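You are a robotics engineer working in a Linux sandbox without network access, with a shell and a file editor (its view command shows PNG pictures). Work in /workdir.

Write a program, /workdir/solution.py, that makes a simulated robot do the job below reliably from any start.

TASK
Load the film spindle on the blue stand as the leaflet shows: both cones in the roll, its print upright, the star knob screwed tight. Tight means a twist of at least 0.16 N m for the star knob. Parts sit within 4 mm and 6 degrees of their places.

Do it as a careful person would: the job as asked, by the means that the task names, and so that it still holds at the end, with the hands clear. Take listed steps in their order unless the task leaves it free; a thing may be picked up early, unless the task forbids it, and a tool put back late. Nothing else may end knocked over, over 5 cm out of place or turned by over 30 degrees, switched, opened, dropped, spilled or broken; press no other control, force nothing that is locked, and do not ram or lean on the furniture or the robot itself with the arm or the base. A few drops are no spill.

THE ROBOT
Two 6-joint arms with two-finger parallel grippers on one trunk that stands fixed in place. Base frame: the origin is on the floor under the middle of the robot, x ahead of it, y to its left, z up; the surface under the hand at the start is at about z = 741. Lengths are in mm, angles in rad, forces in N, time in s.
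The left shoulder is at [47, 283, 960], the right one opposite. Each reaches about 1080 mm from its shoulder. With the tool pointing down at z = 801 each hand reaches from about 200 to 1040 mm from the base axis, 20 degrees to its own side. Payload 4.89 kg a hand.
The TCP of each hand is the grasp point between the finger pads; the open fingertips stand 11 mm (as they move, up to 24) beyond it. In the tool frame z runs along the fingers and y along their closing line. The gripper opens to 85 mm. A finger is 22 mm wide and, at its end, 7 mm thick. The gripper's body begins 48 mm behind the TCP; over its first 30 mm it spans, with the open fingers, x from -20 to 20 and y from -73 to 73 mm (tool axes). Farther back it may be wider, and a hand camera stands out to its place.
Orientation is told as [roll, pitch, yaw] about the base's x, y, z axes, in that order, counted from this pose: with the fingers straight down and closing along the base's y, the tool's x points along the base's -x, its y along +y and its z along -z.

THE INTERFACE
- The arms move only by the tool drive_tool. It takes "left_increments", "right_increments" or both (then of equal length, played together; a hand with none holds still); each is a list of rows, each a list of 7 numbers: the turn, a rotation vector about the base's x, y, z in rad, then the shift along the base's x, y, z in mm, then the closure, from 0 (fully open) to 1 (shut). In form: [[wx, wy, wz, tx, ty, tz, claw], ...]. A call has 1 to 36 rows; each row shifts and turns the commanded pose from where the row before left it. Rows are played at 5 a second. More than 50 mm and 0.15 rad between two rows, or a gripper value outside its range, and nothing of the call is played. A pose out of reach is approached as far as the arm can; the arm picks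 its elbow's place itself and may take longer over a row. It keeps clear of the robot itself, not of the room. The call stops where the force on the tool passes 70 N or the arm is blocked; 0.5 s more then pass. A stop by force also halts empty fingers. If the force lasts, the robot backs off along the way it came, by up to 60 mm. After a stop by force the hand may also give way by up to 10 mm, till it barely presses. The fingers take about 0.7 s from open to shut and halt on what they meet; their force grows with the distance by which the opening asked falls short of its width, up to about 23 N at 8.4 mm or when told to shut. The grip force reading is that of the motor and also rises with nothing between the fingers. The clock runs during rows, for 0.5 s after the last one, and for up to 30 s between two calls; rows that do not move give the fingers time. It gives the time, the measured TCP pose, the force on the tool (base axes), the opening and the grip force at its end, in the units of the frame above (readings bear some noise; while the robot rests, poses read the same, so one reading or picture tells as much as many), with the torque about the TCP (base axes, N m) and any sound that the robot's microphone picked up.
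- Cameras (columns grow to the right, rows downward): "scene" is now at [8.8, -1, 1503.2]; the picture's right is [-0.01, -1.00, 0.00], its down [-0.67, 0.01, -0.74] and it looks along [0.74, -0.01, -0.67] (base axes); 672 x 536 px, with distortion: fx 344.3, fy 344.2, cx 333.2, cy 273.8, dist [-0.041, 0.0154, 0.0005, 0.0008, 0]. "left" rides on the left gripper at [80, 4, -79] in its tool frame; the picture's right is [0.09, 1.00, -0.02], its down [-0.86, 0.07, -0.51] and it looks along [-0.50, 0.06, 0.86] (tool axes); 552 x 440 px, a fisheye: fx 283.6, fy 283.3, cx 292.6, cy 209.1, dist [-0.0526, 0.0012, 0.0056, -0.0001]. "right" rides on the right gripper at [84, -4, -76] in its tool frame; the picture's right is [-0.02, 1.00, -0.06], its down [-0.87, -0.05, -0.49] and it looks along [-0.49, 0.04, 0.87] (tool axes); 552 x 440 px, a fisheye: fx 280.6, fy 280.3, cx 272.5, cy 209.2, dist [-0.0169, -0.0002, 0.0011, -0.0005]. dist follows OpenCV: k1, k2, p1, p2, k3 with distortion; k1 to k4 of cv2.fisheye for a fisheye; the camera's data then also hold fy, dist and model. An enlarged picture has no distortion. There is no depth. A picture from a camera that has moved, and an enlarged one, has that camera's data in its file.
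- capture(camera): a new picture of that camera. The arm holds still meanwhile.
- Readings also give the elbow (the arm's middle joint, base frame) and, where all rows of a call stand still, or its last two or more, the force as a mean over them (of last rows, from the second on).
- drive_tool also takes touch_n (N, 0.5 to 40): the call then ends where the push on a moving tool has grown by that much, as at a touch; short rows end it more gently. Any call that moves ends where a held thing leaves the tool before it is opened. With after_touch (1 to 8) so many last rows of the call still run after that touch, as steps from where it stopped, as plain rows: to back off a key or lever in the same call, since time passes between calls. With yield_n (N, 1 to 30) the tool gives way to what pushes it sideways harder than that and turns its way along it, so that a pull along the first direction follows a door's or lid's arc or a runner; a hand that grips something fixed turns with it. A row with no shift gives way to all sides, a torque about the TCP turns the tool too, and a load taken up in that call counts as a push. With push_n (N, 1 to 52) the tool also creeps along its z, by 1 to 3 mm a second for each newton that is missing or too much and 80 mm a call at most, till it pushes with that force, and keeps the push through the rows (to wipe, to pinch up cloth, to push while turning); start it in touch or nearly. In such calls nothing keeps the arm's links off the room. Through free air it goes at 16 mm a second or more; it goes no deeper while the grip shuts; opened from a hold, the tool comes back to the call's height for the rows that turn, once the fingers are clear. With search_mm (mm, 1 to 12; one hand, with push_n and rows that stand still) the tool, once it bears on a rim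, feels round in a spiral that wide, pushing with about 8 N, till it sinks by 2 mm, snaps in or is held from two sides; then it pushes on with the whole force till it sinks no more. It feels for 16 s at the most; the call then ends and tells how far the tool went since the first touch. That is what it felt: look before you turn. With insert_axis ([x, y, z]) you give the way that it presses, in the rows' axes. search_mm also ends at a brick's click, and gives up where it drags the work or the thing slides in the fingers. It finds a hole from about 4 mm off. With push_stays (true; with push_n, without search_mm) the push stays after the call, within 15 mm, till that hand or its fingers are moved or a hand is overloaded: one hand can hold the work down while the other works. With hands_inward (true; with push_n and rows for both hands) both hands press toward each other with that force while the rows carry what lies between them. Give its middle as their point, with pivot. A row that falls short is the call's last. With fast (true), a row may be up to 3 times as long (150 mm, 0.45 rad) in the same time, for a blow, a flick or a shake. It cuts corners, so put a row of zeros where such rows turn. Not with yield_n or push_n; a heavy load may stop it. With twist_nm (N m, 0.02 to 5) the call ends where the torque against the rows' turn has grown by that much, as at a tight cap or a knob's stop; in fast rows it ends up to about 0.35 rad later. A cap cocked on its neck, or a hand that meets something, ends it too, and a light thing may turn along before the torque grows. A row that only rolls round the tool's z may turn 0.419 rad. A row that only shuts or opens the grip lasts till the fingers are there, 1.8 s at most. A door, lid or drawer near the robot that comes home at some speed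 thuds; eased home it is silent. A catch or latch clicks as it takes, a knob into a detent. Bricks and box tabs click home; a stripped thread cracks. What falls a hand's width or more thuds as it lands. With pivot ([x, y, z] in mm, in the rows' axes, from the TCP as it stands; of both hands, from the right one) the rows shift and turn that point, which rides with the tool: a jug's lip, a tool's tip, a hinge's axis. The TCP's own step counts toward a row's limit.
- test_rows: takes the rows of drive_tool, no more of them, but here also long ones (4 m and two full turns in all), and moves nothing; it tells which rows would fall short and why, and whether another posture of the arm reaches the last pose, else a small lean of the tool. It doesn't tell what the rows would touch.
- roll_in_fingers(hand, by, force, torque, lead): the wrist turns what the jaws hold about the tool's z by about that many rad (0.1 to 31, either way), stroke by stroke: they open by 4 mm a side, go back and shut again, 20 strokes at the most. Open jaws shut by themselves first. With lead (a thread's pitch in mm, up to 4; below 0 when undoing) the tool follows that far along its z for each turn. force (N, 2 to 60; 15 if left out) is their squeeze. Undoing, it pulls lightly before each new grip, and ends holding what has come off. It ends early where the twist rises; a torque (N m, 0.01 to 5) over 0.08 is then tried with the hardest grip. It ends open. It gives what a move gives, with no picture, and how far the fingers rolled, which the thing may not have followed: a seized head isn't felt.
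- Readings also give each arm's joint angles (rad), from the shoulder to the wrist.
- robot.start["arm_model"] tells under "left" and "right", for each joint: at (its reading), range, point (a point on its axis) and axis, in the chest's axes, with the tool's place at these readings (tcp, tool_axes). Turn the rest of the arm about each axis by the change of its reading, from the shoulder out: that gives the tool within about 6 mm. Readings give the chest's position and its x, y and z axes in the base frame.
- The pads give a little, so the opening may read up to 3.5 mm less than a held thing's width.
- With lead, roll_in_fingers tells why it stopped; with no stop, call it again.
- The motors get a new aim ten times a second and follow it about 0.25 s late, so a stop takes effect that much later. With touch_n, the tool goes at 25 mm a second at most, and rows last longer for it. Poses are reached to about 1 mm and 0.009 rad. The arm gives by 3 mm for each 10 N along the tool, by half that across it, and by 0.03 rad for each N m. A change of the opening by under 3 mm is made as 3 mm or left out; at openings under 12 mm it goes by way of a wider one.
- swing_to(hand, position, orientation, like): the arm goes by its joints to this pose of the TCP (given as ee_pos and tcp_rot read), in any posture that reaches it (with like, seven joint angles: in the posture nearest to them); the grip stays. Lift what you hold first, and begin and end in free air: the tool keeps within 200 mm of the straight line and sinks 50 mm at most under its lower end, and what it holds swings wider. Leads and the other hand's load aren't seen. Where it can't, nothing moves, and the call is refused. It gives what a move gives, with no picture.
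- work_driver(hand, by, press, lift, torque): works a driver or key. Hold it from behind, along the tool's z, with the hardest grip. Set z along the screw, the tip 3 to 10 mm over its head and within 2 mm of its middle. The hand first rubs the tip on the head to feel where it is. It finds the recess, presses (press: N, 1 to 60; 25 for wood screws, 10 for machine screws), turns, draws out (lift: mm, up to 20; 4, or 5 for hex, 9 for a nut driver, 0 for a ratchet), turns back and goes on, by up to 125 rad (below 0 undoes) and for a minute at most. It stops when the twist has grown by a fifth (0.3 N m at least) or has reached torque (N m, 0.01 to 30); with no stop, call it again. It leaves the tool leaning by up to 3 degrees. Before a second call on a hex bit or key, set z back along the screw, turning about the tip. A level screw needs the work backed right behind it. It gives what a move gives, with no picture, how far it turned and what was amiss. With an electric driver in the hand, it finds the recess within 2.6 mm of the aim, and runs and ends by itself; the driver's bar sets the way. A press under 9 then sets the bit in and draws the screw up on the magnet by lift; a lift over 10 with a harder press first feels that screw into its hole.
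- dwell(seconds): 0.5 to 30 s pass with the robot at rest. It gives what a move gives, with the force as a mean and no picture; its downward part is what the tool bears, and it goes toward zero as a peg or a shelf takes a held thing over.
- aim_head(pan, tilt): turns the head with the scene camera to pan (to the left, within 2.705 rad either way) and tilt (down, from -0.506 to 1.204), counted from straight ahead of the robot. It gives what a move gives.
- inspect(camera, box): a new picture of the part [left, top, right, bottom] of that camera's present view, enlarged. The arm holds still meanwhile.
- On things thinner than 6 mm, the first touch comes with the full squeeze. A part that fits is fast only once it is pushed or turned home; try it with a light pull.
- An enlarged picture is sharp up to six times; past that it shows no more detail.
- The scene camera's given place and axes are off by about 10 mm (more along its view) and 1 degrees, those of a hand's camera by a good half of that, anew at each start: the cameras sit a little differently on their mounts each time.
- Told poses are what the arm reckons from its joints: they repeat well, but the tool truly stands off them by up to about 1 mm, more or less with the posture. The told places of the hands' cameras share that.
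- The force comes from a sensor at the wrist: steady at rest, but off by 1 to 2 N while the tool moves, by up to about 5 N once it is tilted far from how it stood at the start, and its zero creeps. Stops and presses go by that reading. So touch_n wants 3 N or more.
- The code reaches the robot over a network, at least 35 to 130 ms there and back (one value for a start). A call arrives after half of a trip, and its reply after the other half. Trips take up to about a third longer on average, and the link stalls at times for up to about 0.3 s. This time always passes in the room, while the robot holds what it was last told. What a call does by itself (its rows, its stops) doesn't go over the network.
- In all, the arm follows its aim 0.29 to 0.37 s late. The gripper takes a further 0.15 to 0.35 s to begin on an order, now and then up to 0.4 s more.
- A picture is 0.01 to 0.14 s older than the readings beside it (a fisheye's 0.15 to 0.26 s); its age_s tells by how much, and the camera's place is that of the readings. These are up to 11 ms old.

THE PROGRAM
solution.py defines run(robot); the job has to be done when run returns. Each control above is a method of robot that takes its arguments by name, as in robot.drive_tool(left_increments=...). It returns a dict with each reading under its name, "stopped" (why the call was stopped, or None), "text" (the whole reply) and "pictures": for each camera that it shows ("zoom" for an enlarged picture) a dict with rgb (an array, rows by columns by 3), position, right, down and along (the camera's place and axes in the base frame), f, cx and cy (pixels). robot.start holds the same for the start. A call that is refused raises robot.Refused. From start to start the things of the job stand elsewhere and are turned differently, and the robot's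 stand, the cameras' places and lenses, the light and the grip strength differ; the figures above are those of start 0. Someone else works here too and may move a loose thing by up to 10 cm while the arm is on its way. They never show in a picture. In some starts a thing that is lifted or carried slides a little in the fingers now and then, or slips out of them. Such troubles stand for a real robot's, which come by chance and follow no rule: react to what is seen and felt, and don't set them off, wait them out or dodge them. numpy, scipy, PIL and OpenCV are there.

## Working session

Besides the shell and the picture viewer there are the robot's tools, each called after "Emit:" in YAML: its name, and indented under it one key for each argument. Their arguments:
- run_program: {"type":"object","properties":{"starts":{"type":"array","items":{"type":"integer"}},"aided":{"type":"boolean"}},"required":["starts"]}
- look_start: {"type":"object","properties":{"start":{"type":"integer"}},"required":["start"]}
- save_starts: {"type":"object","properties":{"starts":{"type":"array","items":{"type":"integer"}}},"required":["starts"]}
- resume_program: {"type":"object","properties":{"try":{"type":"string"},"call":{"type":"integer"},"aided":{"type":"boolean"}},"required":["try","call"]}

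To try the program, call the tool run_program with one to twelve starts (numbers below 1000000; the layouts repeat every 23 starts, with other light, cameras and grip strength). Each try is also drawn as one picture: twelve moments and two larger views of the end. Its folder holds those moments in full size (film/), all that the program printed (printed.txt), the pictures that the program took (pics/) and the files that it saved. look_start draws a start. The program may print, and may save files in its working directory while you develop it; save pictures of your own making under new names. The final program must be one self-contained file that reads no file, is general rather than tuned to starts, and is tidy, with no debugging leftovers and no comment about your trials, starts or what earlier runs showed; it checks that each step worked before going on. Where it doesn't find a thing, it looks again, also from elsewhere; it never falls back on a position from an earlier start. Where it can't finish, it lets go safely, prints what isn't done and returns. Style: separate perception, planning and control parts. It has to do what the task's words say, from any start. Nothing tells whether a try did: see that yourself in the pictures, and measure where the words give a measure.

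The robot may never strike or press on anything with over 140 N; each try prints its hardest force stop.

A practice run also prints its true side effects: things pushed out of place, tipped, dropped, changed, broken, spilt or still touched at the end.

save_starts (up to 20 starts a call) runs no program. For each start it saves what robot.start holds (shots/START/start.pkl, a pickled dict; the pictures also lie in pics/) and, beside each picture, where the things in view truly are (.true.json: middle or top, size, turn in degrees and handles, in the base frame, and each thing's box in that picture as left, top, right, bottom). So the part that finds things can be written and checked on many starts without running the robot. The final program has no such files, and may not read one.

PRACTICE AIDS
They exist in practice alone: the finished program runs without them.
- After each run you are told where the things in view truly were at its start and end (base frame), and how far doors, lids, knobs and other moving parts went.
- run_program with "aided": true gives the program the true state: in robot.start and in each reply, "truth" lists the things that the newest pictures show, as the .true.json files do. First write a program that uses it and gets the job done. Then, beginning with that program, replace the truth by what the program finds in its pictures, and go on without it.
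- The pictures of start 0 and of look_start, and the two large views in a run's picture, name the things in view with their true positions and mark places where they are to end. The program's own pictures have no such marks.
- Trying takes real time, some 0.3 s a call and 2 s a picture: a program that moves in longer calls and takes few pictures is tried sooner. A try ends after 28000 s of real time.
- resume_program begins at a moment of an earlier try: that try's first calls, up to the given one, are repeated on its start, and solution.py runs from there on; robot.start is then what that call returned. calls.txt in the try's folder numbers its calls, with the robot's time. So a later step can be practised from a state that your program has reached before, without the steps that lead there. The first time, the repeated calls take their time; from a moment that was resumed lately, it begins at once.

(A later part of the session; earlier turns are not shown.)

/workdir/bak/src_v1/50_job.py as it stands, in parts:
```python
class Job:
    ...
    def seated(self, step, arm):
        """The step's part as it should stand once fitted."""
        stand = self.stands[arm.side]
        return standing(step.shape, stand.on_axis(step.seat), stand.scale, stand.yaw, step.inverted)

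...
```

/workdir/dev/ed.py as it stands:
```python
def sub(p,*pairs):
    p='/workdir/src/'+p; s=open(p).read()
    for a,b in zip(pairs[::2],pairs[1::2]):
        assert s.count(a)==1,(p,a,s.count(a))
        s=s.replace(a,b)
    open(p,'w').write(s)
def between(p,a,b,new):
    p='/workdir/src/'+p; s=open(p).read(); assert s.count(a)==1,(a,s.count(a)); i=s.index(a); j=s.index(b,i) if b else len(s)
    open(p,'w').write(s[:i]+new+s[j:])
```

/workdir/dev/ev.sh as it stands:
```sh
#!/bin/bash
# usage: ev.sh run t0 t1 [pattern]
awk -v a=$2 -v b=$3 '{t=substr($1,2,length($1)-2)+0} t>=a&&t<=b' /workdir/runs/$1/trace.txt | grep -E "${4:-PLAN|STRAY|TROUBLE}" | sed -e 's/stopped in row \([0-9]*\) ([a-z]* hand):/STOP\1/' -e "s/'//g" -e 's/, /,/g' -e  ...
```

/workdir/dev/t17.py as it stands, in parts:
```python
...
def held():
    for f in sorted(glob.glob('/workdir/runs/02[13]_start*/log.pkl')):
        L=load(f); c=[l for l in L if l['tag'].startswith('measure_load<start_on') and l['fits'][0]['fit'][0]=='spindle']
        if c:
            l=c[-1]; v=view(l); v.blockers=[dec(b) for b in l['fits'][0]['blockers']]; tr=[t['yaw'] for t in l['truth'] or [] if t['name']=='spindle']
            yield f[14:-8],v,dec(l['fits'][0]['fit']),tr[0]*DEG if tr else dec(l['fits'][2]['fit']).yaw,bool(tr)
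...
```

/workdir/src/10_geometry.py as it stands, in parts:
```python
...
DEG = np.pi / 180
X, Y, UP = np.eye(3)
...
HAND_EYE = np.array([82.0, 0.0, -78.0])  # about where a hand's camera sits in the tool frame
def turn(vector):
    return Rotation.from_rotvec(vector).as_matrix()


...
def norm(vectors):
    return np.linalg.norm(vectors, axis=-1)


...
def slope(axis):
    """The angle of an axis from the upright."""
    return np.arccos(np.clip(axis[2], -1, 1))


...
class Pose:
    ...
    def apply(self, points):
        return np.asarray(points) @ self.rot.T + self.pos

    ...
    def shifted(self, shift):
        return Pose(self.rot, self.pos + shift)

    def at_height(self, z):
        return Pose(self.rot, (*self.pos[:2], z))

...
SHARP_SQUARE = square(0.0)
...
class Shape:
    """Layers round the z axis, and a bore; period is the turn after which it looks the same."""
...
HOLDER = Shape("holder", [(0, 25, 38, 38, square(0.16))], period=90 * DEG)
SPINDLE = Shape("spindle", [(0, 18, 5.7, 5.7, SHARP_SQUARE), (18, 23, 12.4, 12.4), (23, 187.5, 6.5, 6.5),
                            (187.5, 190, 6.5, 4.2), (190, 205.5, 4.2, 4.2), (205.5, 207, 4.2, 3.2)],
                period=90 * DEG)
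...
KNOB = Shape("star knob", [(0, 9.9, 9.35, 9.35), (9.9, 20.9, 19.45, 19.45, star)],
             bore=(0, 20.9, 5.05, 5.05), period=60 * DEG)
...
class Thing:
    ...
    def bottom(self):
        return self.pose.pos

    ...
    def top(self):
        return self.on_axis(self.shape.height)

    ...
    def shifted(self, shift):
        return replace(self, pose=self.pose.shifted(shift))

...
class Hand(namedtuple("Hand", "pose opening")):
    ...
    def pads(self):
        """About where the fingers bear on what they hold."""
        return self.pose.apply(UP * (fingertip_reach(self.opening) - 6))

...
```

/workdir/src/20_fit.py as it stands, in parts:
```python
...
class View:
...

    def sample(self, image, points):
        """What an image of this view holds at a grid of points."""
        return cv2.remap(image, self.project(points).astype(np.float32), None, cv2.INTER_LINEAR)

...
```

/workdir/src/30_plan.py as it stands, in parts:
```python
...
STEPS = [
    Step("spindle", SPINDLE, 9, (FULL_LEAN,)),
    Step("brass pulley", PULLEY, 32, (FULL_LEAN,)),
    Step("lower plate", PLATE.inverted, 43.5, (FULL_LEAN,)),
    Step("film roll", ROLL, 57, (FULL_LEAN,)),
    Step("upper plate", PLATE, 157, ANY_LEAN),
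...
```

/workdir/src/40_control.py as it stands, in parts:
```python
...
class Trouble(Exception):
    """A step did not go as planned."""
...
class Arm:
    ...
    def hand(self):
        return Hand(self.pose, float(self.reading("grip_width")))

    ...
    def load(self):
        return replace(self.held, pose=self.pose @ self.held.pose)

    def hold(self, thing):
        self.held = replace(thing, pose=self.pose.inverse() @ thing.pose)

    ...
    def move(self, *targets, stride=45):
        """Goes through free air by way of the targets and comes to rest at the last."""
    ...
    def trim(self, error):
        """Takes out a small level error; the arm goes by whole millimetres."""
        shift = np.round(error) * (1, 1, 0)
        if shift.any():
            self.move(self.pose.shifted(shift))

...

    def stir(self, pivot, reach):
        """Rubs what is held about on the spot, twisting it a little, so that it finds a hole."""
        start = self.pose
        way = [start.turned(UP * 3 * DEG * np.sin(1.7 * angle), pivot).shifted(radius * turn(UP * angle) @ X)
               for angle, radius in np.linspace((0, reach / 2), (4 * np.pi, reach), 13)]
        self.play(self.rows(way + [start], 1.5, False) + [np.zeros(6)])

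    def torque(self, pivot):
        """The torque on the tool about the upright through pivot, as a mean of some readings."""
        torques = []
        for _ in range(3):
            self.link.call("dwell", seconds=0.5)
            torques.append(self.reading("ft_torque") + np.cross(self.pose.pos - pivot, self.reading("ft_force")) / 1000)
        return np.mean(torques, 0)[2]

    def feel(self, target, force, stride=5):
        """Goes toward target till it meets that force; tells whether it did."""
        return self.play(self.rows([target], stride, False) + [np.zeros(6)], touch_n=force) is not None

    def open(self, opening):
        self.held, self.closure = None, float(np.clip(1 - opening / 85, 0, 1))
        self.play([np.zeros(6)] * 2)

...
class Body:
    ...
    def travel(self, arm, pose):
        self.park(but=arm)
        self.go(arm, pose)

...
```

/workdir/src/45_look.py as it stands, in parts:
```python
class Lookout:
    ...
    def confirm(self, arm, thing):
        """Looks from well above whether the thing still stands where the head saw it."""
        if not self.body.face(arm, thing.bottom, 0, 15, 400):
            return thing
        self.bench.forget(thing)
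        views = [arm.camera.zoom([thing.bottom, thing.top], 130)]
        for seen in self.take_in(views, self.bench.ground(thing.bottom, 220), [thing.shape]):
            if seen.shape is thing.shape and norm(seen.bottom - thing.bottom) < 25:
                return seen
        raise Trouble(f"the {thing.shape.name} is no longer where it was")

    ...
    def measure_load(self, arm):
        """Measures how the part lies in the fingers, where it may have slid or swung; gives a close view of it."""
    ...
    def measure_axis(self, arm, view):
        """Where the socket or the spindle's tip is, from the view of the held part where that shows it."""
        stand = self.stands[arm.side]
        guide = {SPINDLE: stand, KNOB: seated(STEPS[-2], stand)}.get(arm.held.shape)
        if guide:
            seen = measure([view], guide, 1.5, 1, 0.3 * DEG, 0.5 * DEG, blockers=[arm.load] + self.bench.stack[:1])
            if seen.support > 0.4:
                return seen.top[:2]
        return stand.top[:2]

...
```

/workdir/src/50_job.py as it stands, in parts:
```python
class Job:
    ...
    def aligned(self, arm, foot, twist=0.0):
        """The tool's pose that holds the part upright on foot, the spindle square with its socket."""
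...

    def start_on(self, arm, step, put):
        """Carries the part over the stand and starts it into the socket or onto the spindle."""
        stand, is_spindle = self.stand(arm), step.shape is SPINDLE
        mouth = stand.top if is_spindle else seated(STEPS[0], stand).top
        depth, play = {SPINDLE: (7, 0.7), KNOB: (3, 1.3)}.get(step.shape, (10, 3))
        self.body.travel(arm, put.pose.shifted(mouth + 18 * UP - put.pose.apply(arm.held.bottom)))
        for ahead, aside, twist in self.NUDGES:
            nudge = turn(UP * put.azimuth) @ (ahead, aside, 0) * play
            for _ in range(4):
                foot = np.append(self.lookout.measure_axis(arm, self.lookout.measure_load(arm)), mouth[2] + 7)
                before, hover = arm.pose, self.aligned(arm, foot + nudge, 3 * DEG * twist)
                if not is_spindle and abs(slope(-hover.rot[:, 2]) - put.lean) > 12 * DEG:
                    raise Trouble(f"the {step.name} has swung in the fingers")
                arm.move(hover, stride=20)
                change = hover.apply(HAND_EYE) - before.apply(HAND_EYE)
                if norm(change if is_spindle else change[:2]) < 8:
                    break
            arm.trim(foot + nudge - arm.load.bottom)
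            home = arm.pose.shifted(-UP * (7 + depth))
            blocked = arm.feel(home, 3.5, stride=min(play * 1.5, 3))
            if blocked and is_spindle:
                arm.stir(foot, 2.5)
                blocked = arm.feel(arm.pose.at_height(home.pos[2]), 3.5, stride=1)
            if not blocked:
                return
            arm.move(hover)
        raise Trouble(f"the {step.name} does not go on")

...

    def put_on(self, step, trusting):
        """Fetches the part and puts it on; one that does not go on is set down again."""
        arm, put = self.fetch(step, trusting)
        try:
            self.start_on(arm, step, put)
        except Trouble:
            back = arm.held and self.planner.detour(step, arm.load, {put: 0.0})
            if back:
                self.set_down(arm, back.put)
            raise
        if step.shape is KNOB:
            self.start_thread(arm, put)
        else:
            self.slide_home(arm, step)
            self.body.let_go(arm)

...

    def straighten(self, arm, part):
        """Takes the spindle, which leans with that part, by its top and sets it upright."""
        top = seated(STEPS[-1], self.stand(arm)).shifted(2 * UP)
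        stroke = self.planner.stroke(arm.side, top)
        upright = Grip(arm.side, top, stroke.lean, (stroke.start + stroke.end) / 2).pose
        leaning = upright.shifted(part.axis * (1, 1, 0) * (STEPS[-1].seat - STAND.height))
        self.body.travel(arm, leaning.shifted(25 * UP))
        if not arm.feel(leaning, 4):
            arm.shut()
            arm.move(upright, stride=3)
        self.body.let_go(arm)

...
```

```bash
cd /workdir/dev && cat > e_.py <<'EOF'
from ed import *
between('40_control.py','    def stir(self, pivot, reach):','    def torque(self, pivot):','')
sub('10_geometry.py','''SPINDLE = Shape("spindle", [(0, 18, 5.7, 5.7, SHARP_SQUARE), (18, 23, 12.4, 12.4), (23, 187.5, 6.5, 6.5),
                            (187.5, 190, 6.5, 4.2),''','''SPINDLE = Shape("spindle", [(0, 18, 5.66, 5.66, SHARP_SQUARE), (18, 23, 12.32, 12.32), (23, 187.5, 6.46, 6.46),
                            (187.5, 190, 6.46, 4.2),''')
sub('20_fit.py','''    def sample(self, image, points):''','''    def at_height(self, point, z):
        """Where the line of sight through the point meets the height z."""
        ray = point - self.camera.pos
        return point + ray * (z - point[2]) / ray[2]

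    def sample(self, image, points):''')
sub('45_look.py','''                return seen.top[:2]
        return stand.top[:2]''','''                return (view.at_height(seen.top, stand.top[2]) if guide is stand else seen.top)[:2]
        return stand.top[:2]''')
between('50_job.py','    def start_on(self, arm, step, put):','    def put_on(self, step, trusting):','''    def hover(self, arm, step, put, height, nudge, twist, hang):
        """Holds the part upright at that height over the socket or the spindle's tip, as the hand sees them.

        hang is how far the part has been felt to reach under the pads, or None.
        """
        for _ in range(4):
            view = self.lookout.measure_load(arm)
            foot = np.append(self.lookout.measure_axis(arm, view), height) + nudge
            if hang:
                arm.hold(arm.load.shifted(view.at_height(arm.load.bottom, arm.hand.pads[2] - hang) - arm.load.bottom))
            before, pose = arm.pose, self.aligned(arm, foot, twist)
            if step.shape is not SPINDLE and abs(slope(-pose.rot[:, 2]) - put.lean) > 12 * DEG:
                raise Trouble(f"the {step.name} has swung in the fingers")
            arm.move(pose, stride=20)
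            change = pose.apply(HAND_EYE) - before.apply(HAND_EYE)
            if norm(change if step.shape is SPINDLE else change[:2]) < 8:
                break
        arm.trim(foot - arm.load.bottom)

    def start_on(self, arm, step, put):
        """Carries the part over the stand and starts it into the socket or onto the spindle."""
        stand, hang = self.stand(arm), None
        mouth = stand.top if step.shape is SPINDLE else seated(STEPS[0], stand).top
        depth, play = {SPINDLE: (7, 0.7), KNOB: (3, 1.3)}.get(step.shape, (10, 3))
        self.body.travel(arm, put.pose.shifted(mouth + 18 * UP - put.pose.apply(arm.held.bottom)))
        for ahead, aside, twist in self.NUDGES:
            nudge = turn(UP * put.azimuth) @ (ahead, aside, 0) * play
            self.hover(arm, step, put, mouth[2] + 7, nudge, 3 * DEG * twist, hang)
            above = arm.pose
            if not arm.feel(above.shifted(-UP * (7 + depth)), 3.5, stride=min(play * 1.5, 3)):
                return
            if step.shape is SPINDLE:
                hang = arm.hand.pads[2] - mouth[2]
            if step.shape is not KNOB:
                arm.move(above)
            elif arm.feel(above, 6):
                return  # the thread has already caught
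        raise Trouble(f"the {step.name} does not go on")

    def slide_home(self, arm, step):
        """Takes the part down till it is felt to rest on its seat, easing it wherever it binds."""
        seat = seated(step, self.stand(arm)).bottom
        for force in (6, 8, 10, 12):
            rests = arm.feel(arm.pose.shifted(UP * (seat[2] - 6 - arm.load.bottom[2])), force)
            if rests and arm.load.bottom[2] < seat[2] + 1.5:
                return
            arm.move(arm.pose.shifted(3 * UP))
            self.lookout.measure_load(arm)
            arm.move(self.aligned(arm, np.append(seat[:2], arm.load.bottom[2])))
        arm.feel(arm.pose.shifted(-8 * UP), 5)

''')
EOF
python3 e_.py && cd .. && ./build.sh dev/hooks.py && cat dev/ins.py | head -40; ls runs | tail -5; grep -h "slide_home" runs/024_*/trace.txt | grep touch | cut -c1-220 | head -20
```

```text
1947 solution.py
import sys,re,glob
for f in sorted(glob.glob(f'/workdir/runs/{sys.argv[1]}*/trace.txt')):
    out=[];cur='';best=None;foot='';ax=''
    for l in open(f):
        if 'mv take<fetch' in l and cur: out.append(cur); cur=''
        m=re.search(r'fit (\d+) measure_load<start_on spindle sup ([\d.]+).*?slope ([\d.]+).*?(?:err \[(.*?)\] tilt (\d+) dyaw (\S+))? d \[',l)
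        if m and (best is None or best[1]!=m[1] or float(m[2])>float(best[2])+0.05): best=m
        m=re.search(r'foot (\S+)',l)
        if m: foot=m[1]
        m=re.search(r"mv start_on<put_on . (\d+) \{'touch_n",l)
        if m and best and float(re.search(r' w ([\d.]+)',l)[1])<15:
            stop='stopped' in l
            if foot:
                dy='' if not best[6] else f"{(float(best[6])+(0 if foot=='unclear' else float(foot))+45)%90-45:.0f}"
                cur+=f" ({dy}{'?' if foot=='unclear' else ''})"; foot=''
            cur+='x' if stop else 'IN'
    print(f.split('/')[-2],' |'.join(out+[cur]))
026_start12
026_start13
026_start15
026_start17
026_start29
[96]   mv slide_home<put_on l 5 {'touch_n': 6} p [873.9, -10.6, 885.5] r [0.007, -0.726, 0.014] F [1.2, -1.2, -0.4] Tz 0.2 w 13.3 stopped in row 5 (left hand): the  
[142]   mv slide_home<put_on r 36 {'touch_n': 6} p [873.9, -13.5, 792.3] r [0.002, -0.731, 0.527] F [-2.1, 2.0, 4.3] Tz -0.28 w 51.1  
[144]   mv slide_home<put_on r 2 {'touch_n': 6} p [874.0, -13.7, 791.9] r [0.002, -0.736, 0.525] F [-1.3, 1.7, 2.3] Tz -0.28 w 50.8 stopped in row 2 (right hand): the 
[193]   mv slide_home<put_on l 35 {'touch_n': 6} p [874.8, -9.2, 829.4] r [-0.002, -0.747, -0.265] F [1.6, -0.6, 0.3] Tz 0.1 w 46.9 stopped in row 35 (left hand): the 
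[240]   mv slide_home<put_on r 32 {'touch_n': 6} p [883.1, -53.2, 918.0] r [0.009, -0.684, 0.255] F [-1.8, 1.2, -0.5] Tz -0.18 w 21.3 stopped in row 32 (right hand): th 
[281]   mv slide_home<put_on r 12 {'touch_n': 6} p [878.7, -11.6, 945.9] r [0.0, -0.356, 0.264] F [-0.4, 0.0, 4.5] Tz -0.04 w 38.5  
[320]   mv slide_home<put_on l 5 {'touch_n': 6} p [876.2, -10.2, 956.0] r [-0.019, -0.38, -0.257] F [1.4, -0.5, -0.3] Tz 0.05 w 41.6 stopped in row 5 (left hand): the  
[106]   mv slide_home<put_on l 5 {'touch_n': 6} p [745.6, 189.9, 897.2] r [-0.005, -0.716, 0.052] F [-0.8, -0.4, -1.0] Tz 0.03 w 13.2 stopped in row 5 (left hand): the  
```

Emit:
run_program:
  starts: [5,46]

```text
start 5: the program ran to its end; ended at 724 s after 300 calls; force stops 0; side effects: none; picture: runs/027_start5/film.png
truly, at the start (base frame, mm): 
truly, at the end (base frame, mm): spindle middle [750.0, 189.0, 858.0], turned -169.0 degrees; brass pulley middle [750.0, 189.0, 782.0], turned 95.0 degrees; side plate middle [750.0, 190.0, 807.0], turned 124.0 degrees; printed film roll middle [750.0, 190.0, 864.0], turned -76.0 degrees; side plate middle [750.0, 190.0, 922.0], turned -56.0 degrees; red brake disc middle [750.0, 190.0, 945.0], turned -69.0 degrees; star knob middle [750.0, 189.0, 960.0], turned 122.0 degrees
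Trouble: the film roll slipped out of the fingers.
Done: the spindle is loaded and the star knob is tight.

start 46: the program ran to its end; ended at 596 s after 251 calls; force stops 0; side effects: none; picture: runs/027_start46/film.png
truly, at the start (base frame, mm): 
truly, at the end (base frame, mm): spindle middle [798.0, -112.0, 859.0], turned 50.0 degrees; brass pulley middle [798.0, -112.0, 781.0], turned 27.0 degrees; side plate middle [798.0, -112.0, 806.0], turned 7.0 degrees; printed film roll middle [799.0, -111.0, 865.0], turned 4.0 degrees; side plate middle [798.0, -112.0, 923.0], turned -77.0 degrees; red brake disc middle [798.0, -112.0, 947.0], turned -58.0 degrees; star knob middle [798.0, -112.0, 962.0], turned -39.0 degrees
Done: the spindle is loaded and the star knob is tight.
```

```bash
cd /workdir && dev/ev.sh 027_start5 0 900; python3 dev/ins.py 027
```

```text
[60] PLAN fitting 14 spindle sup 0.56 at [945.7 343.3 750. ] slope 0.8>97 yaw 33.8 -> 0.8 left spindle lean 42 az 15 spot 0 to spindle at [750.1 189.2 752. ] slope 0.0>0 yaw 15.3 az -4
[130] STRAY [23,24] [963.8 -8. 748.6] pulley sup 0.94 at [961.3 -6.4 742.8] slope 0.7>168 
[130] PLAN fitting 24 pulley sup 0.94 at [961.3 -6.4 742.8] slope 0.7>168 None
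[130] PLAN detour 24 pulley sup 0.94 at [961.3 -6.4 742.8] slope 0.7>168 None
[130] PLAN detour 24 pulley sup 0.94 at [961.3 -6.4 742.8] slope 0.7>168 None
[130] PLAN detour 24 pulley sup 0.94 at [961.3 -6.4 742.8] slope 0.7>168 None
[130] PLAN detour 24 roll sup 0.67 at [844.1 -16.3 742.8] slope 0.3>89 -> 1.3 right roll lean 20 az 0 spot 1 to roll at [766. -346. 742.8] slope 0.0>0 az 0
[192] STRAY [30,31] [973.3 -4.7 748.7] pulley sup 0.92 at [961.4 -6.3 742.5] slope 0.6>-158 
[192] PLAN fitting 31 pulley sup 0.92 at [961.4 -6.3 742.5] slope 0.6>-158 -> 0.9 right pulley lean 42 az 15 spot 0 to pulley at [750.1 189.2 775.4] slope 0.0>0 az 30
[240] PLAN fitting 36 plate~ sup 0.69 at [638.6 358.1 742.8] slope 0.4>118 -> 0.8 left plate~ lean 42 az 0 spot 0 to plate~ at [750.1 189.2 787.2] slope 0.0>0 az 0
[285] PLAN fitting 42 roll sup 0.69 at [784.8 -351.1 742.8] slope 0.3>79 -> 0.9 right roll lean 42 az 0 spot 1 to roll at [750.1 189.2 800.9] slope 0.0>0 az 15
[306] TROUBLE the roll slipped out of the fingers
[336] STRAY [49,50] [760.1 -382.1 808. ] roll sup 0.80 at [740.9 -374.1 742.6] slope 0.3>30 
[336] PLAN fitting 50 roll sup 0.80 at [740.9 -374.1 742.6] slope 0.3>30 -> 0.9 right roll lean 42 az 0 spot 1 to roll at [750.1 189.2 800.9] slope 0.0>0 az 15
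[387] PLAN fitting 55 plate sup 0.72 at [790.7 -159.5 742.8] slope 0.4>118 -> 0.7 right plate lean 20 az 15 spot 0 to plate at [750.1 189.2 902.9] slope 0.0>0 az 30
[427] PLAN fitting 61 red disc sup 0.91 at [948. 217.7 742.8] slope 0.0>64 -> 1.4 left red disc lean 42 az -45 spot 0 to red disc at [750.1 189.2 940.6] slope 0.0>0 az -30
[465] PLAN fitting 67 knob sup 0.94 at [700.9 29.9 742.8] slope 0.1>161 yaw 14.8 -> 0.1 left knob lean 0 az -30 spot 0 to knob at [750.1 189.2 948.3] slope 0.0>0 yaw 15.3 az -15
027_start46 
027_start5 
```

View /workdir/runs/027_start5/film.png

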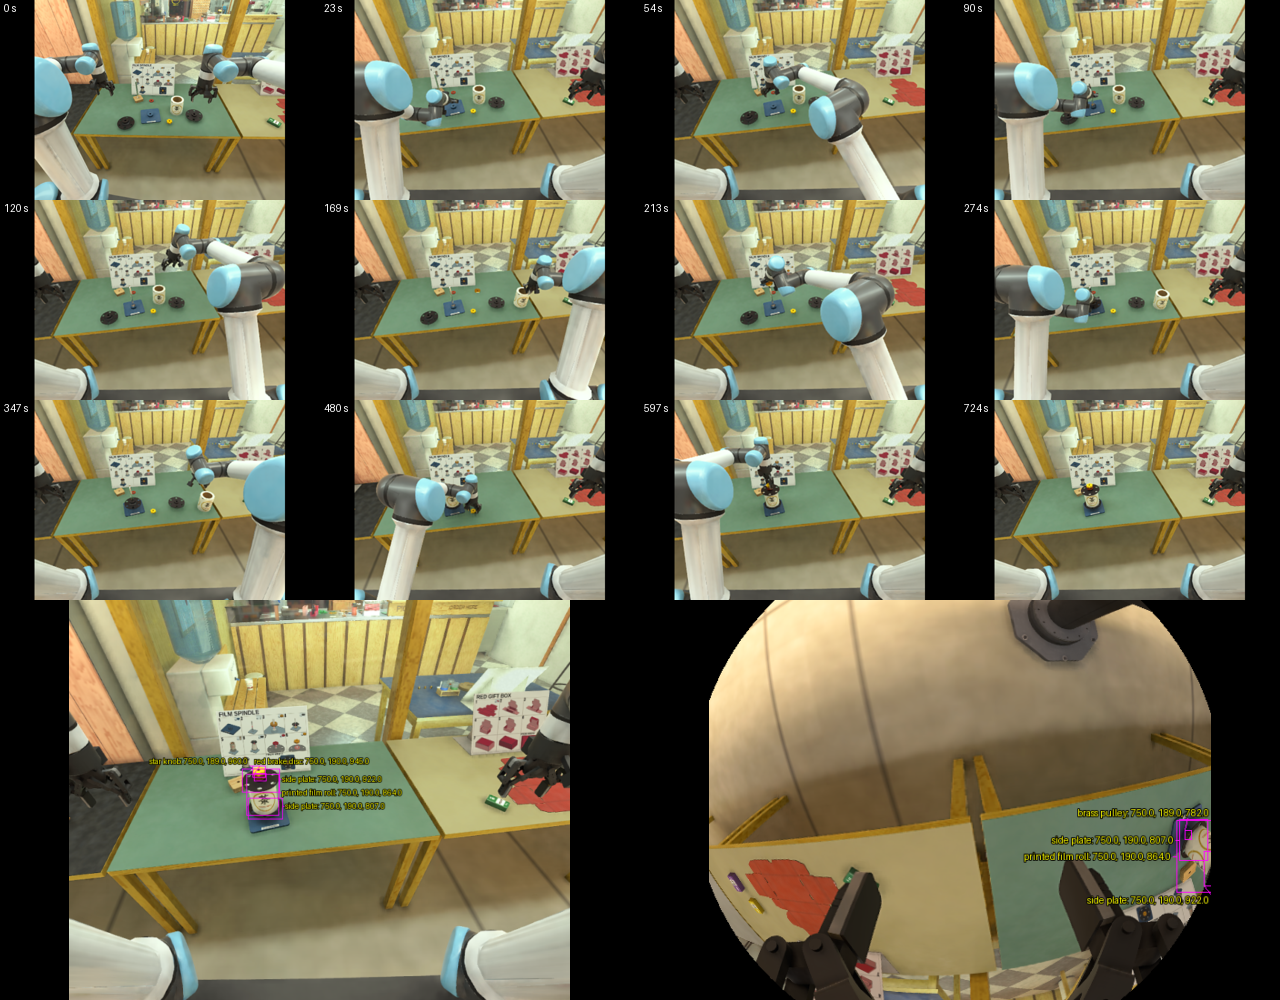

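```bash
cd /workdir && sed -i 's/measure_load<start_on/measure_load<(?:start_on|hover)/' dev/ins.py && python3 dev/ins.py 027 && cat > dev/chk.py <<'EOF'
# usage: chk.py runprefix : trouble summary, tightening
import sys,re,glob
for f in sorted(glob.glob(f'/workdir/runs/{sys.argv[1]}*/trace.txt'),key=lambda s:int(s.split('start')[1].split('/')[0])):
    L=open(f).read().splitlines()
    tq=[float(l.split()[-1]) for l in L if ' torque ' in l]
    tr=[l.replace('TROUBLE the ','').replace('out of the fingers','').replace('is no longer where it was','moved') for l in L if 'TROUBLE' in l]
    blocked=sum('mv start_on' in l and 'touch_n' in l and 'stopped' in l for l in L)
    slide=sum('mv slide_home' in l and "touch_n': 6" not in l and 'touch_n' in l for l in L)
    print(f.split('/')[-2],L[-1].split()[0],'twist',f'{tq[-1]-tq[0]:.2f}' if tq else None,'blocked',blocked,'reslide',slide,'straighten',sum('mv straighten' in l for l in L),*tr)
EOF
python3 dev/chk.py 027
```

```text
027_start46  ()IN |
027_start5  (?)IN |
027_start5 [724] twist 0.27 blocked 0 reslide 1 straighten 0 [306] film roll slipped 
027_start46 [596] twist 0.27 blocked 0 reslide 0 straighten 0
```

Emit:
run_program:
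  starts: [47,48,49,50,52,53,54,56,57,58,60,61]

```text
start 47: the program ran to its end; ended at 731 s after 344 calls; force stops 0; side effects: none; picture: runs/028_start47/film.png
truly, at the start (base frame, mm): 
truly, at the end (base frame, mm): spindle middle [879.0, -11.0, 847.0], turned 82.0 degrees; brass pulley middle [879.0, -11.0, 772.0], turned -29.0 degrees; side plate middle [879.0, -11.0, 796.0], turned 132.0 degrees; printed film roll middle [879.0, -11.0, 853.0], turned 24.0 degrees; side plate middle [879.0, -11.0, 910.0], turned -58.0 degrees; red brake disc middle [879.0, -11.0, 933.0], turned 39.0 degrees; star knob middle [879.0, -11.0, 948.0], turned -102.0 degrees
Trouble: the film roll is no longer where it was.
Done: the spindle is loaded and the star knob is tight.

start 48: the program ran to its end; ended at 668 s after 275 calls; force stops 0; side effects: none; picture: runs/028_start48/film.png
truly, at the start (base frame, mm): 
truly, at the end (base frame, mm): spindle middle [738.0, 71.0, 862.0], turned 59.0 degrees; brass pulley middle [739.0, 70.0, 783.0], turned -76.0 degrees; side plate middle [739.0, 71.0, 809.0], turned -171.0 degrees; printed film roll middle [739.0, 71.0, 868.0], turned -10.0 degrees; side plate middle [739.0, 70.0, 927.0], turned -67.0 degrees; red brake disc middle [739.0, 71.0, 951.0], turned -75.0 degrees; star knob middle [738.0, 71.0, 966.0], turned 98.0 degrees
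Trouble: the film roll slipped out of the fingers.
Done: the spindle is loaded and the star knob is tight.

start 49: the program ran to its end; ended at 800 s after 329 calls; force stops 0; side effects: none; picture: runs/028_start49/film.png
truly, at the start (base frame, mm): 
truly, at the end (base frame, mm): spindle middle [766.0, -49.0, 854.0], turned 40.0 degrees; brass pulley middle [766.0, -49.0, 775.0], turned -161.0 degrees; side plate middle [766.0, -49.0, 801.0], turned 158.0 degrees; printed film roll middle [766.0, -49.0, 860.0], turned 161.0 degrees; side plate middle [766.0, -49.0, 919.0], turned -101.0 degrees; red brake disc middle [766.0, -49.0, 943.0], turned 140.0 degrees; star knob middle [766.0, -49.0, 958.0], turned -64.0 degrees
Trouble: the spindle does not show in the fingers.
Trouble: the side plate slipped out of the fingers.
Trouble: the red disc slipped out of the fingers.
Done: the spindle is loaded and the star knob is tight.

start 50: the program ran to its end; ended at 725 s after 324 calls; force stops 0; side effects: none; picture: runs/028_start50/film.png
truly, at the start (base frame, mm): 
truly, at the end (base frame, mm): spindle middle [851.0, -6.0, 855.0], turned 48.0 degrees; brass pulley middle [851.0, -6.0, 777.0], turned -87.0 degrees; side plate middle [851.0, -5.0, 803.0], turned -167.0 degrees; printed film roll middle [851.0, -5.0, 861.0], turned 112.0 degrees; side plate middle [851.0, -5.0, 920.0], turned -74.0 degrees; red brake disc middle [851.0, -5.0, 943.0], turned -81.0 degrees; star knob middle [851.0, -5.0, 959.0], turned -42.0 degrees
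Done: the spindle is loaded and the star knob is tight.

start 52: the program ran to its end; ended at 699 s after 301 calls; force stops 0; side effects: none; picture: runs/028_start52/film.png
truly, at the start (base frame, mm): spindle middle [856.0, 94.0, 852.0], turned -78.0 degrees; brass pulley middle [654.0, 104.0, 747.0], turned 145.0 degrees; side plate middle [729.0, 358.0, 760.0], turned -20.0 degrees; printed film roll middle [904.0, -254.0, 803.0], turned -143.0 degrees; side plate middle [694.0, -397.0, 760.0], turned -84.0 degrees; red brake disc middle [701.0, -210.0, 745.0], turned -157.0 degrees; star knob middle [619.0, -198.0, 751.0], turned 174.0 degrees; spindle holder middle [856.0, 94.0, 753.0], turned -76.0 degrees; loading stand middle [735.0, -22.0, 754.0], turned -147.0 degrees
truly, at the end (base frame, mm): spindle middle [735.0, -22.0, 854.0], turned -61.0 degrees; brass pulley middle [735.0, -22.0, 779.0], turned 146.0 degrees; side plate middle [735.0, -22.0, 803.0], turned -44.0 degrees; printed film roll middle [735.0, -22.0, 860.0], turned -128.0 degrees; side plate middle [735.0, -22.0, 916.0], turned -68.0 degrees; red brake disc middle [735.0, -22.0, 939.0], turned -161.0 degrees; star knob middle [735.0, -22.0, 953.0], turned 57.0 degrees
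Trouble: the brass pulley slipped out of the fingers.
Trouble: the brass pulley slipped out of the fingers.
Done: the spindle is loaded and the star knob is tight.

start 53: the program ran to its end; ended at 572 s after 243 calls; force stops 0; side effects: none; picture: runs/028_start53/film.png
truly, at the start (base frame, mm): spindle middle [937.0, 53.0, 850.0], turned 81.0 degrees; brass pulley middle [767.0, -208.0, 745.0], turned 171.0 degrees; side plate middle [727.0, 181.0, 758.0], turned 51.0 degrees; printed film roll middle [911.0, -263.0, 801.0], turned -28.0 degrees; side plate middle [720.0, -406.0, 758.0], turned -82.0 degrees; red brake disc middle [894.0, 194.0, 743.0], turned -102.0 degrees; star knob middle [633.0, -221.0, 750.0], turned -111.0 degrees; loading stand middle [803.0, -69.0, 753.0], turned -97.0 degrees
truly, at the end (base frame, mm): spindle middle [803.0, -69.0, 852.0], turned 79.0 degrees; brass pulley middle [803.0, -69.0, 777.0], turned 152.0 degrees; side plate middle [803.0, -69.0, 802.0], turned 47.0 degrees; printed film roll middle [803.0, -68.0, 858.0], turned -29.0 degrees; side plate middle [803.0, -69.0, 915.0], turned -72.0 degrees; red brake disc middle [803.0, -69.0, 937.0], turned -106.0 degrees; star knob middle [803.0, -69.0, 952.0], turned -99.0 degrees
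Done: the spindle is loaded and the star knob is tight.

start 54: the program ran to its end; ended at 634 s after 266 calls; force stops 0; side effects: none; picture: runs/028_start54/film.png
truly, at the start (base frame, mm): 
truly, at the end (base frame, mm): spindle middle [756.0, 124.0, 846.0], turned 54.0 degrees; brass pulley middle [756.0, 124.0, 771.0], turned -60.0 degrees; side plate middle [756.0, 124.0, 795.0], turned -144.0 degrees; printed film roll middle [756.0, 125.0, 852.0], turned -70.0 degrees; side plate middle [756.0, 124.0, 909.0], turned -54.0 degrees; red brake disc middle [756.0, 124.0, 932.0], turned -161.0 degrees; star knob middle [756.0, 124.0, 947.0], turned 144.0 degrees
Done: the spindle is loaded and the star knob is tight.

start 56: the program ran to its end; ended at 618 s after 259 calls; force stops 0; side effects: none; picture: runs/028_start56/film.png
truly, at the start (base frame, mm): spindle middle [914.0, 293.0, 841.0], turned 64.0 degrees; brass pulley middle [726.0, 308.0, 737.0], turned 140.0 degrees; side plate middle [739.0, 487.0, 750.0], turned -132.0 degrees; printed film roll middle [921.0, 2.0, 792.0], turned 134.0 degrees; side plate middle [882.0, -195.0, 750.0], turned -80.0 degrees; red brake disc middle [604.0, 135.0, 735.0], turned -72.0 degrees; star knob middle [719.0, -38.0, 742.0], turned 147.0 degrees
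truly, at the end (base frame, mm): spindle middle [809.0, 126.0, 843.0], turned 47.0 degrees; brass pulley middle [809.0, 126.0, 769.0], turned 137.0 degrees; side plate middle [809.0, 126.0, 793.0], turned -150.0 degrees; printed film roll middle [810.0, 127.0, 848.0], turned 132.0 degrees; side plate middle [809.0, 126.0, 904.0], turned -69.0 degrees; red brake disc middle [809.0, 126.0, 926.0], turned -75.0 degrees; star knob middle [809.0, 126.0, 941.0], turned -65.0 degrees
Done: the spindle is loaded and the star knob is tight.

start 57: the program ran to its end; ended at 641 s after 268 calls; force stops 0; side effects: none; picture: runs/028_start57/film.png
truly, at the start (base frame, mm): spindle middle [751.0, 301.0, 860.0], turned 70.0 degrees; brass pulley middle [653.0, 302.0, 752.0], turned -50.0 degrees; side plate middle [695.0, 490.0, 765.0], turned -41.0 degrees; printed film roll middle [964.0, -132.0, 809.0], turned 85.0 degrees; side plate middle [755.0, -263.0, 765.0], turned -126.0 degrees; red brake disc middle [630.0, -125.0, 750.0], turned -125.0 degrees; star knob middle [722.0, -57.0, 756.0], turned 140.0 degrees; spindle holder middle [751.0, 301.0, 758.0], turned -107.0 degrees; loading stand middle [807.0, 113.0, 759.0], turned -84.0 degrees
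truly, at the end (base frame, mm): spindle middle [807.0, 113.0, 862.0], turned 92.0 degrees; brass pulley middle [807.0, 113.0, 785.0], turned -84.0 degrees; side plate middle [807.0, 114.0, 810.0], turned -61.0 degrees; printed film roll middle [807.0, 114.0, 868.0], turned 85.0 degrees; side plate middle [807.0, 114.0, 927.0], turned -116.0 degrees; red brake disc middle [807.0, 114.0, 950.0], turned -114.0 degrees; star knob middle [807.0, 113.0, 965.0], turned -79.0 degrees
Trouble: the fingers did not get the brass pulley.
Done: the spindle is loaded and the star knob is tight.

start 58: the program ran to its end; ended at 645 s after 275 calls; force stops 0; side effects: none; picture: runs/028_start58/film.png
truly, at the start (base frame, mm): spindle middle [879.0, 249.0, 860.0], turned 26.0 degrees; brass pulley middle [769.0, 216.0, 755.0], turned 152.0 degrees; side plate middle [705.0, 401.0, 768.0], turned 116.0 degrees; printed film roll middle [901.0, -135.0, 811.0], turned -146.0 degrees; side plate middle [711.0, -140.0, 768.0], turned -96.0 degrees; red brake disc middle [989.0, -9.0, 753.0], turned 55.0 degrees; star knob middle [589.0, 25.0, 759.0], turned -96.0 degrees
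truly, at the end (base frame, mm): spindle middle [834.0, 36.0, 862.0], turned 37.0 degrees; brass pulley middle [834.0, 36.0, 787.0], turned 147.0 degrees; side plate middle [834.0, 37.0, 811.0], turned 98.0 degrees; printed film roll middle [835.0, 37.0, 868.0], turned -146.0 degrees; side plate middle [834.0, 36.0, 925.0], turned -100.0 degrees; red brake disc middle [834.0, 36.0, 947.0], turned 36.0 degrees; star knob middle [834.0, 36.0, 962.0], turned 167.0 degrees
Done: the spindle is loaded and the star knob is tight.

start 60: the program ran to its end; ended at 2883 s after 1016 calls; force stops 0; side effects: none; picture: runs/028_start60/film.png
truly, at the start (base frame, mm): 
truly, at the end (base frame, mm): spindle middle [771.0, -145.0, 860.0], turned 95.0 degrees; brass pulley middle [771.0, -145.0, 786.0], turned -177.0 degrees; side plate middle [771.0, -145.0, 810.0], turned 46.0 degrees; printed film roll middle [770.0, -145.0, 866.0], turned -179.0 degrees; side plate middle [771.0, -145.0, 922.0], turned -61.0 degrees; red brake disc middle [771.0, -145.0, 944.0], turned 41.0 degrees; star knob middle [771.0, -145.0, 959.0], turned 63.0 degrees
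Trouble: the side plate is nowhere to be seen.
Trouble: the side plate is nowhere to be seen.
Trouble: the side plate is nowhere to be seen.
Trouble: the side plate is nowhere to be seen.
Trouble: the side plate is nowhere to be seen.
Trouble: the side plate is nowhere to be seen.
Trouble: the star knob could not be fitted.
Not done: star knob.

start 61: the program ran to its end; ended at 763 s after 325 calls; force stops 0; side effects: none; picture: runs/028_start61/film.png
truly, at the start (base frame, mm): spindle middle [878.0, 215.0, 840.0], turned -101.0 degrees; brass pulley middle [987.0, 11.0, 738.0], turned -6.0 degrees; side plate middle [840.0, 413.0, 751.0], turned -118.0 degrees; printed film roll middle [905.0, -228.0, 793.0], turned 160.0 degrees; side plate middle [717.0, -331.0, 751.0], turned -61.0 degrees; red brake disc middle [600.0, 165.0, 736.0], turned -77.0 degrees; star knob middle [597.0, -164.0, 743.0], turned -26.0 degrees; loading stand middle [739.0, -11.0, 746.0], turned -67.0 degrees
truly, at the end (base frame, mm): spindle middle [739.0, -11.0, 842.0], turned -71.0 degrees; side plate middle [739.0, -10.0, 793.0], turned -137.0 degrees; printed film roll middle [739.0, -10.0, 848.0], turned 160.0 degrees; side plate middle [739.0, -10.0, 903.0], turned -50.0 degrees; red brake disc middle [739.0, -10.0, 925.0], turned -78.0 degrees; star knob middle [739.0, -10.0, 939.0], turned -151.0 degrees
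Trouble: the fingers did not get the brass pulley.
Trouble: the film roll slipped out of the fingers.
Trouble: the film roll slipped out of the fingers.
Done: the spindle is loaded and the star knob is tight.
```

```bash
cd /workdir && python3 dev/chk.py 028 | cut -c1-330; python3 dev/ins.py 028; dev/ev.sh 028_start60 0 3000 | head -70
```

```text
028_start47 [731] twist 0.25 blocked 0 reslide 0 straighten 0 [207] film roll moved
028_start48 [668] twist 0.25 blocked 0 reslide 0 straighten 0 [222] film roll slipped 
028_start49 [800] twist 0.27 blocked 0 reslide 0 straighten 0 [90] spindle does not show in the fingers [284] side plate slipped  [466] red disc slipped 
028_start50 [725] twist 0.25 blocked 0 reslide 0 straighten 0
028_start52 [699] twist 0.28 blocked 0 reslide 0 straighten 0 [129] brass pulley slipped  [176] brass pulley slipped 
028_start53 [572] twist 0.25 blocked 0 reslide 0 straighten 0
028_start54 [634] twist 0.25 blocked 2 reslide 0 straighten 0
028_start56 [618] twist 0.28 blocked 2 reslide 0 straighten 0
028_start57 [641] twist 0.25 blocked 0 reslide 0 straighten 0 [127] fingers did not get the brass pulley
028_start58 [645] twist 0.25 blocked 0 reslide 1 straighten 3
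028_start60 [2883] twist 0.36 blocked 2 reslide 1 straighten 0 [568] side plate is nowhere to be seen [888] side plate is nowhere to be seen [1197] side plate is nowhere to be seen [1532] side plate is nowhere to be seen [1867] side plate is nowhere to be seen [2200] side plate is nowhere to be seen [2879] star knob could not be
028_start61 [763] twist 0.25 blocked 2 reslide 0 straighten 0 [124] fingers did not get the brass pulley [263] film roll slipped  [311] film roll slipped 
028_start47  ()IN |
028_start48  ()IN |
028_start49  ()IN |
028_start50  ()IN |
028_start52  ()IN |
028_start53  ()IN |
028_start54  ()IN |
028_start56  ()IN |
028_start57  ()IN |
028_start58  ()IN |
028_start60  ()IN |
028_start61  ()IN |
[61] PLAN fitting 14 spindle sup 0.71 at [1010.2 -22.6 755.3] slope 0.2>99 yaw 26.3 -> 2.0 right spindle lean 42 az 30 spot 0 to spindle at [770.9 -144.9 757.3] slope 0.0>0 yaw 8.7 az 12
[108] PLAN fitting 21 pulley sup 0.80 at [871.3 -16.4 748.5] slope 0.1>-176 -> 0.9 right pulley lean 42 az 0 spot 0 to pulley at [770.9 -144.9 779.6] slope 0.0>0 az 0
[155] PLAN fitting 27 plate~ sup 0.75 at [824.5 237.4 748.5] slope 0.3>-171 -> 0.8 left plate~ lean 42 az -15 spot 0 to plate~ at [770.9 -144.9 790.8] slope 0.0>0 az -30
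[202] PLAN fitting 33 roll sup 0.87 at [935.6 -434.9 748.5] slope 0.1>-141 -> 0.8 right roll lean 42 az 0 spot 1 to roll at [770.9 -144.9 803.9] slope 0.0>0 az 0
[247] PLAN fitting 39 plate sup 0.77 at [664.2 -460.5 748.5] slope 0.2>180 -> 0.1 right plate lean 0 az -15 spot 0 to plate at [770.9 -144.9 901.2] slope 0.0>0 az 0
[300] STRAY [47,48] [715.3 -133.9 779.6] plate sup 0.34 at [730.4 -151.4 756.5] slope 26.2>-44 
[309] STRAY [47,48,49] [715.3 -133.9 779.6] plate sup 0.33 at [712.7 -146.2 751.6] slope 30.0>-7 
[327] STRAY [50,51] [705.4 -176.3 779.6] plate sup 0.34 at [716.6 -166.3 753.8] slope 27.5>27 
[336] STRAY [50,51,52] [705.4 -176.3 779.6] plate sup 0.33 at [710.3 -150.2 757.5] slope 26.8>-1 
[356] STRAY [53,54] [994.1 -250.9 766.5] plate sup 0.15 at [852.5 -191.8 806.2] slope 87.3>176 
[374] STRAY [56,57] [782. -132.3 882.2] plate~ sup 0.29 at [742.3 -63.7 824.1] slope 89.8>-118 
[393] STRAY [59,60] [797.1 -96. 882.2] plate sup 0.28 at [746.7 -78. 777.6] slope 42.3>-63 
[410] STRAY [61,62] [804.6 -220.4 766.5] plate sup 0.31 at [742.2 -165.6 755. ] slope 10.9>40 
[419] STRAY [61,62,63] [804.6 -220.4 766.5] plate~ sup 0.36 at [690.3 -169.4 796.8] slope 60.8>9 
[449] STRAY [65,66] [793.4 -74.5 779.6] plate sup 0.28 at [681. -161. 782.7] slope 59.2>9 
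[469] STRAY [68,69] [798.6 -206.5 779.6] plate sup 0.28 at [772.5 -188. 751.9] slope 10.7>91 
[500] STRAY [72,73] [711.9 -152.8 779.6] plate~ sup 0.29 at [718.3 -171.8 773.3] slope 30.8>23 
[525] STRAY [75,76] [743.9 -88.5 779.6] plate~ sup 0.28 at [686. -148.5 774.8] slope 48.1>-3 
[544] STRAY [78,79] [734.6 -187.8 779.6] plate sup 0.31 at [714.2 -175.9 757.1] slope 33.3>19 
[553] STRAY [78,79,80] [734.6 -187.8 779.6] plate sup 0.32 at [719.3 -156.5 762.8] slope 24.5>6 
[568] TROUBLE the plate is nowhere to be seen
[594] STRAY [86,87] [715.4 -134.4 779.6] plate sup 0.33 at [718.7 -165.4 762.2] slope 29.0>28 
[604] STRAY [86,87,88] [715.4 -134.4 779.6] plate sup 0.33 at [719.2 -162.8 762.3] slope 27.3>23 
[621] STRAY [89,90] [705.5 -176.4 779.6] plate sup 0.33 at [713.8 -172.6 758.6] slope 28.1>28 
[630] STRAY [89,90,91] [705.5 -176.4 779.6] plate sup 0.32 at [709.7 -149.2 757.7] slope 27.7>-4 
[650] STRAY [92,93] [994.3 -250.8 766.5] plate~ sup 0.13 at [813.2 -176.2 806.1] slope 88.3>31 
[669] STRAY [95,96] [781.7 -133. 882.2] plate sup 0.30 at [725.8 -36.5 804.8] slope 75.4>-81 
[688] STRAY [98,99] [796.4 -95.9 882.2] plate sup 0.27 at [746.8 -77.4 778.4] slope 43.6>-65 
[704] STRAY [100,101] [803.6 -220.3 766.5] plate~ sup 0.15 at [714.3 -166.2 798.2] slope 50.9>28 
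[733] STRAY [103,104] [794.9 -75.4 779.6] plate sup 0.31 at [769.2 -120.3 744.2] slope 4.0>-75 
[742] STRAY [103,104,105] [794.9 -75.4 779.6] plate~ sup 0.24 at [740.1 -169. 768.6] slope 18.5>22 
[765] STRAY [107,108] [797.2 -206.7 779.6] plate sup 0.33 at [755.6 -176.2 753.5] slope 4.2>-21 
[774] STRAY [107,108,109] [797.2 -206.7 779.6] plate sup 0.33 at [729.6 -165.8 748.8] slope 31.8>20 
[808] STRAY [112,113] [711.6 -151.6 779.6] plate sup 0.38 at [736.2 -157.9 755. ] slope 27.9>-54 
[818] STRAY [112,113,114] [711.6 -151.6 779.6] plate sup 0.32 at [710.6 -144.4 754.9] slope 29.5>-9 
[845] STRAY [116,117] [745.8 -88.8 779.6] plate sup 0.18 at [664.7 -148. 760. ] slope 57.2>7 
[864] STRAY [119,120] [733.7 -188.5 779.6] plate~ sup 0.32 at [736.6 -148.5 781.2] slope 11.1>-12 
[873] STRAY [119,120,121] [733.7 -188.5 779.6] plate sup 0.29 at [706.8 -167.7 763.1] slope 34.0>19 
[888] TROUBLE the plate is nowhere to be seen
[915] STRAY [127,128] [714.6 -133.6 779.6] plate sup 0.35 at [728.5 -150.5 756.3] slope 25.9>-42 
[924] STRAY [127,128,129] [714.6 -133.6 779.6] plate~ sup 0.31 at [733.3 -155.6 779.9] slope 17.9>24 
[942] STRAY [130,131] [705.4 -176.5 779.6] plate sup 0.35 at [733.6 -156.9 755.2] slope 25.2>-54 
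[952] STRAY [130,131,132] [705.4 -176.5 779.6] plate sup 0.32 at [709.9 -147.1 757.9] slope 28.0>-8 
[973] STRAY [133,134] [994.2 -250.9 766.5] plate~ sup 0.15 at [816.3 -183.9 807. ] slope 83.8>-11 
[991] STRAY [136,137] [781.9 -132.3 875.9] plate sup 0.28 at [728.5 -37. 799.4] slope 75.1>-81 
[1011] STRAY [139,140] [796.6 -95.9 882.2] plate sup 0.27 at [735.9 -34.1 793.3] slope 71.2>-81 
[1027] STRAY [141,142] [804. -220.6 766.5] plate~ sup 0.26 at [740.2 -167. 779.1] slope 27.1>68 
[1056] STRAY [144,145] [795.5 -75.1 779.6] plate sup 0.30 at [770.1 -120.5 746.2] slope 2.0>-109 
[1074] STRAY [147,148] [797. -207.2 779.6] plate~ sup 0.28 at [739.6 -162.6 766.8] slope 29.4>36 
[1106] STRAY [151,152] [711.7 -152.8 779.6] plate sup 0.34 at [735. -149.7 755.5] slope 8.8>-6 
[1114] STRAY [151,152,153] [711.7 -152.8 779.6] plate sup 0.33 at [710.4 -144.8 754.5] slope 29.3>-7 
[1142] STRAY [155,156] [744.6 -88.6 779.6] plate sup 0.38 at [725.8 -145.3 758.4] slope 19.8>5 
[1152] STRAY [155,156,157] [744.6 -88.6 779.6] plate sup 0.25 at [665.5 -151.6 756.3] slope 58.1>9 
[1173] STRAY [159,160] [733.4 -188.7 779.6] plate sup 0.34 at [725.5 -171.3 762. ] slope 27.0>40 
[1182] STRAY [159,160,161] [733.4 -188.7 779.6] plate sup 0.30 at [708.3 -170.1 761.8] slope 31.8>17 
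[1197] TROUBLE the plate is nowhere to be seen
[1224] STRAY [167,168] [714.7 -133.5 779.6] plate sup 0.31 at [704.8 -137.1 760.5] slope 31.3>-8 
[1233] STRAY [167,168,169] [714.7 -133.5 779.6] plate sup 0.33 at [723. -162.7 761.3] slope 24.6>38 
[1250] STRAY [170,171] [705.3 -176.3 779.6] plate sup 0.34 at [707.9 -144.1 759.2] slope 28.5>-9 
[1260] STRAY [170,171,172] [705.3 -176.3 779.6] plate sup 0.31 at [713.2 -170. 758. ] slope 28.8>27 
[1280] STRAY [173,174] [994.9 -250.8 766.5] plate~ sup 0.18 at [811.9 -177.1 806.2] slope 85.8>32 
[1298] STRAY [176,177] [781.7 -131.8 882.2] plate sup 0.29 at [726.4 -36.9 803.1] slope 75.4>-81 
[1317] STRAY [179,180] [796. -96.1 882.2] plate sup 0.21 at [776. -67.9 822.6] slope 84.5>-122 
[1334] STRAY [181,182] [804.3 -220.9 766.5] plate sup 0.34 at [705.1 -165.4 764.1] slope 33.3>11 
[1343] STRAY [181,182,183] [804.3 -220.9 766.5] plate sup 0.30 at [689.6 -170.1 775.9] slope 45.7>21 
[1374] STRAY [185,186] [794. -74.8 779.6] plate sup 0.30 at [770.2 -119.9 745.5] slope 3.0>-110 
[1394] STRAY [188,189] [797.3 -206.5 779.6] plate sup 0.31 at [744.5 -157.5 759.7] slope 31.7>-52 
[1403] STRAY [188,189,190] [797.3 -206.5 779.6] plate sup 0.32 at [759.9 -159.7 734.7] slope 2.7>-39 
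[1438] STRAY [193,194] [712.5 -153.2 779.6] plate sup 0.35 at [729.4 -153.3 755.5] slope 27.2>-43 
[1448] STRAY [193,194,195] [712.5 -153.2 779.6] plate sup 0.29 at [699. -161.6 767.9] slope 35.7>13 
```

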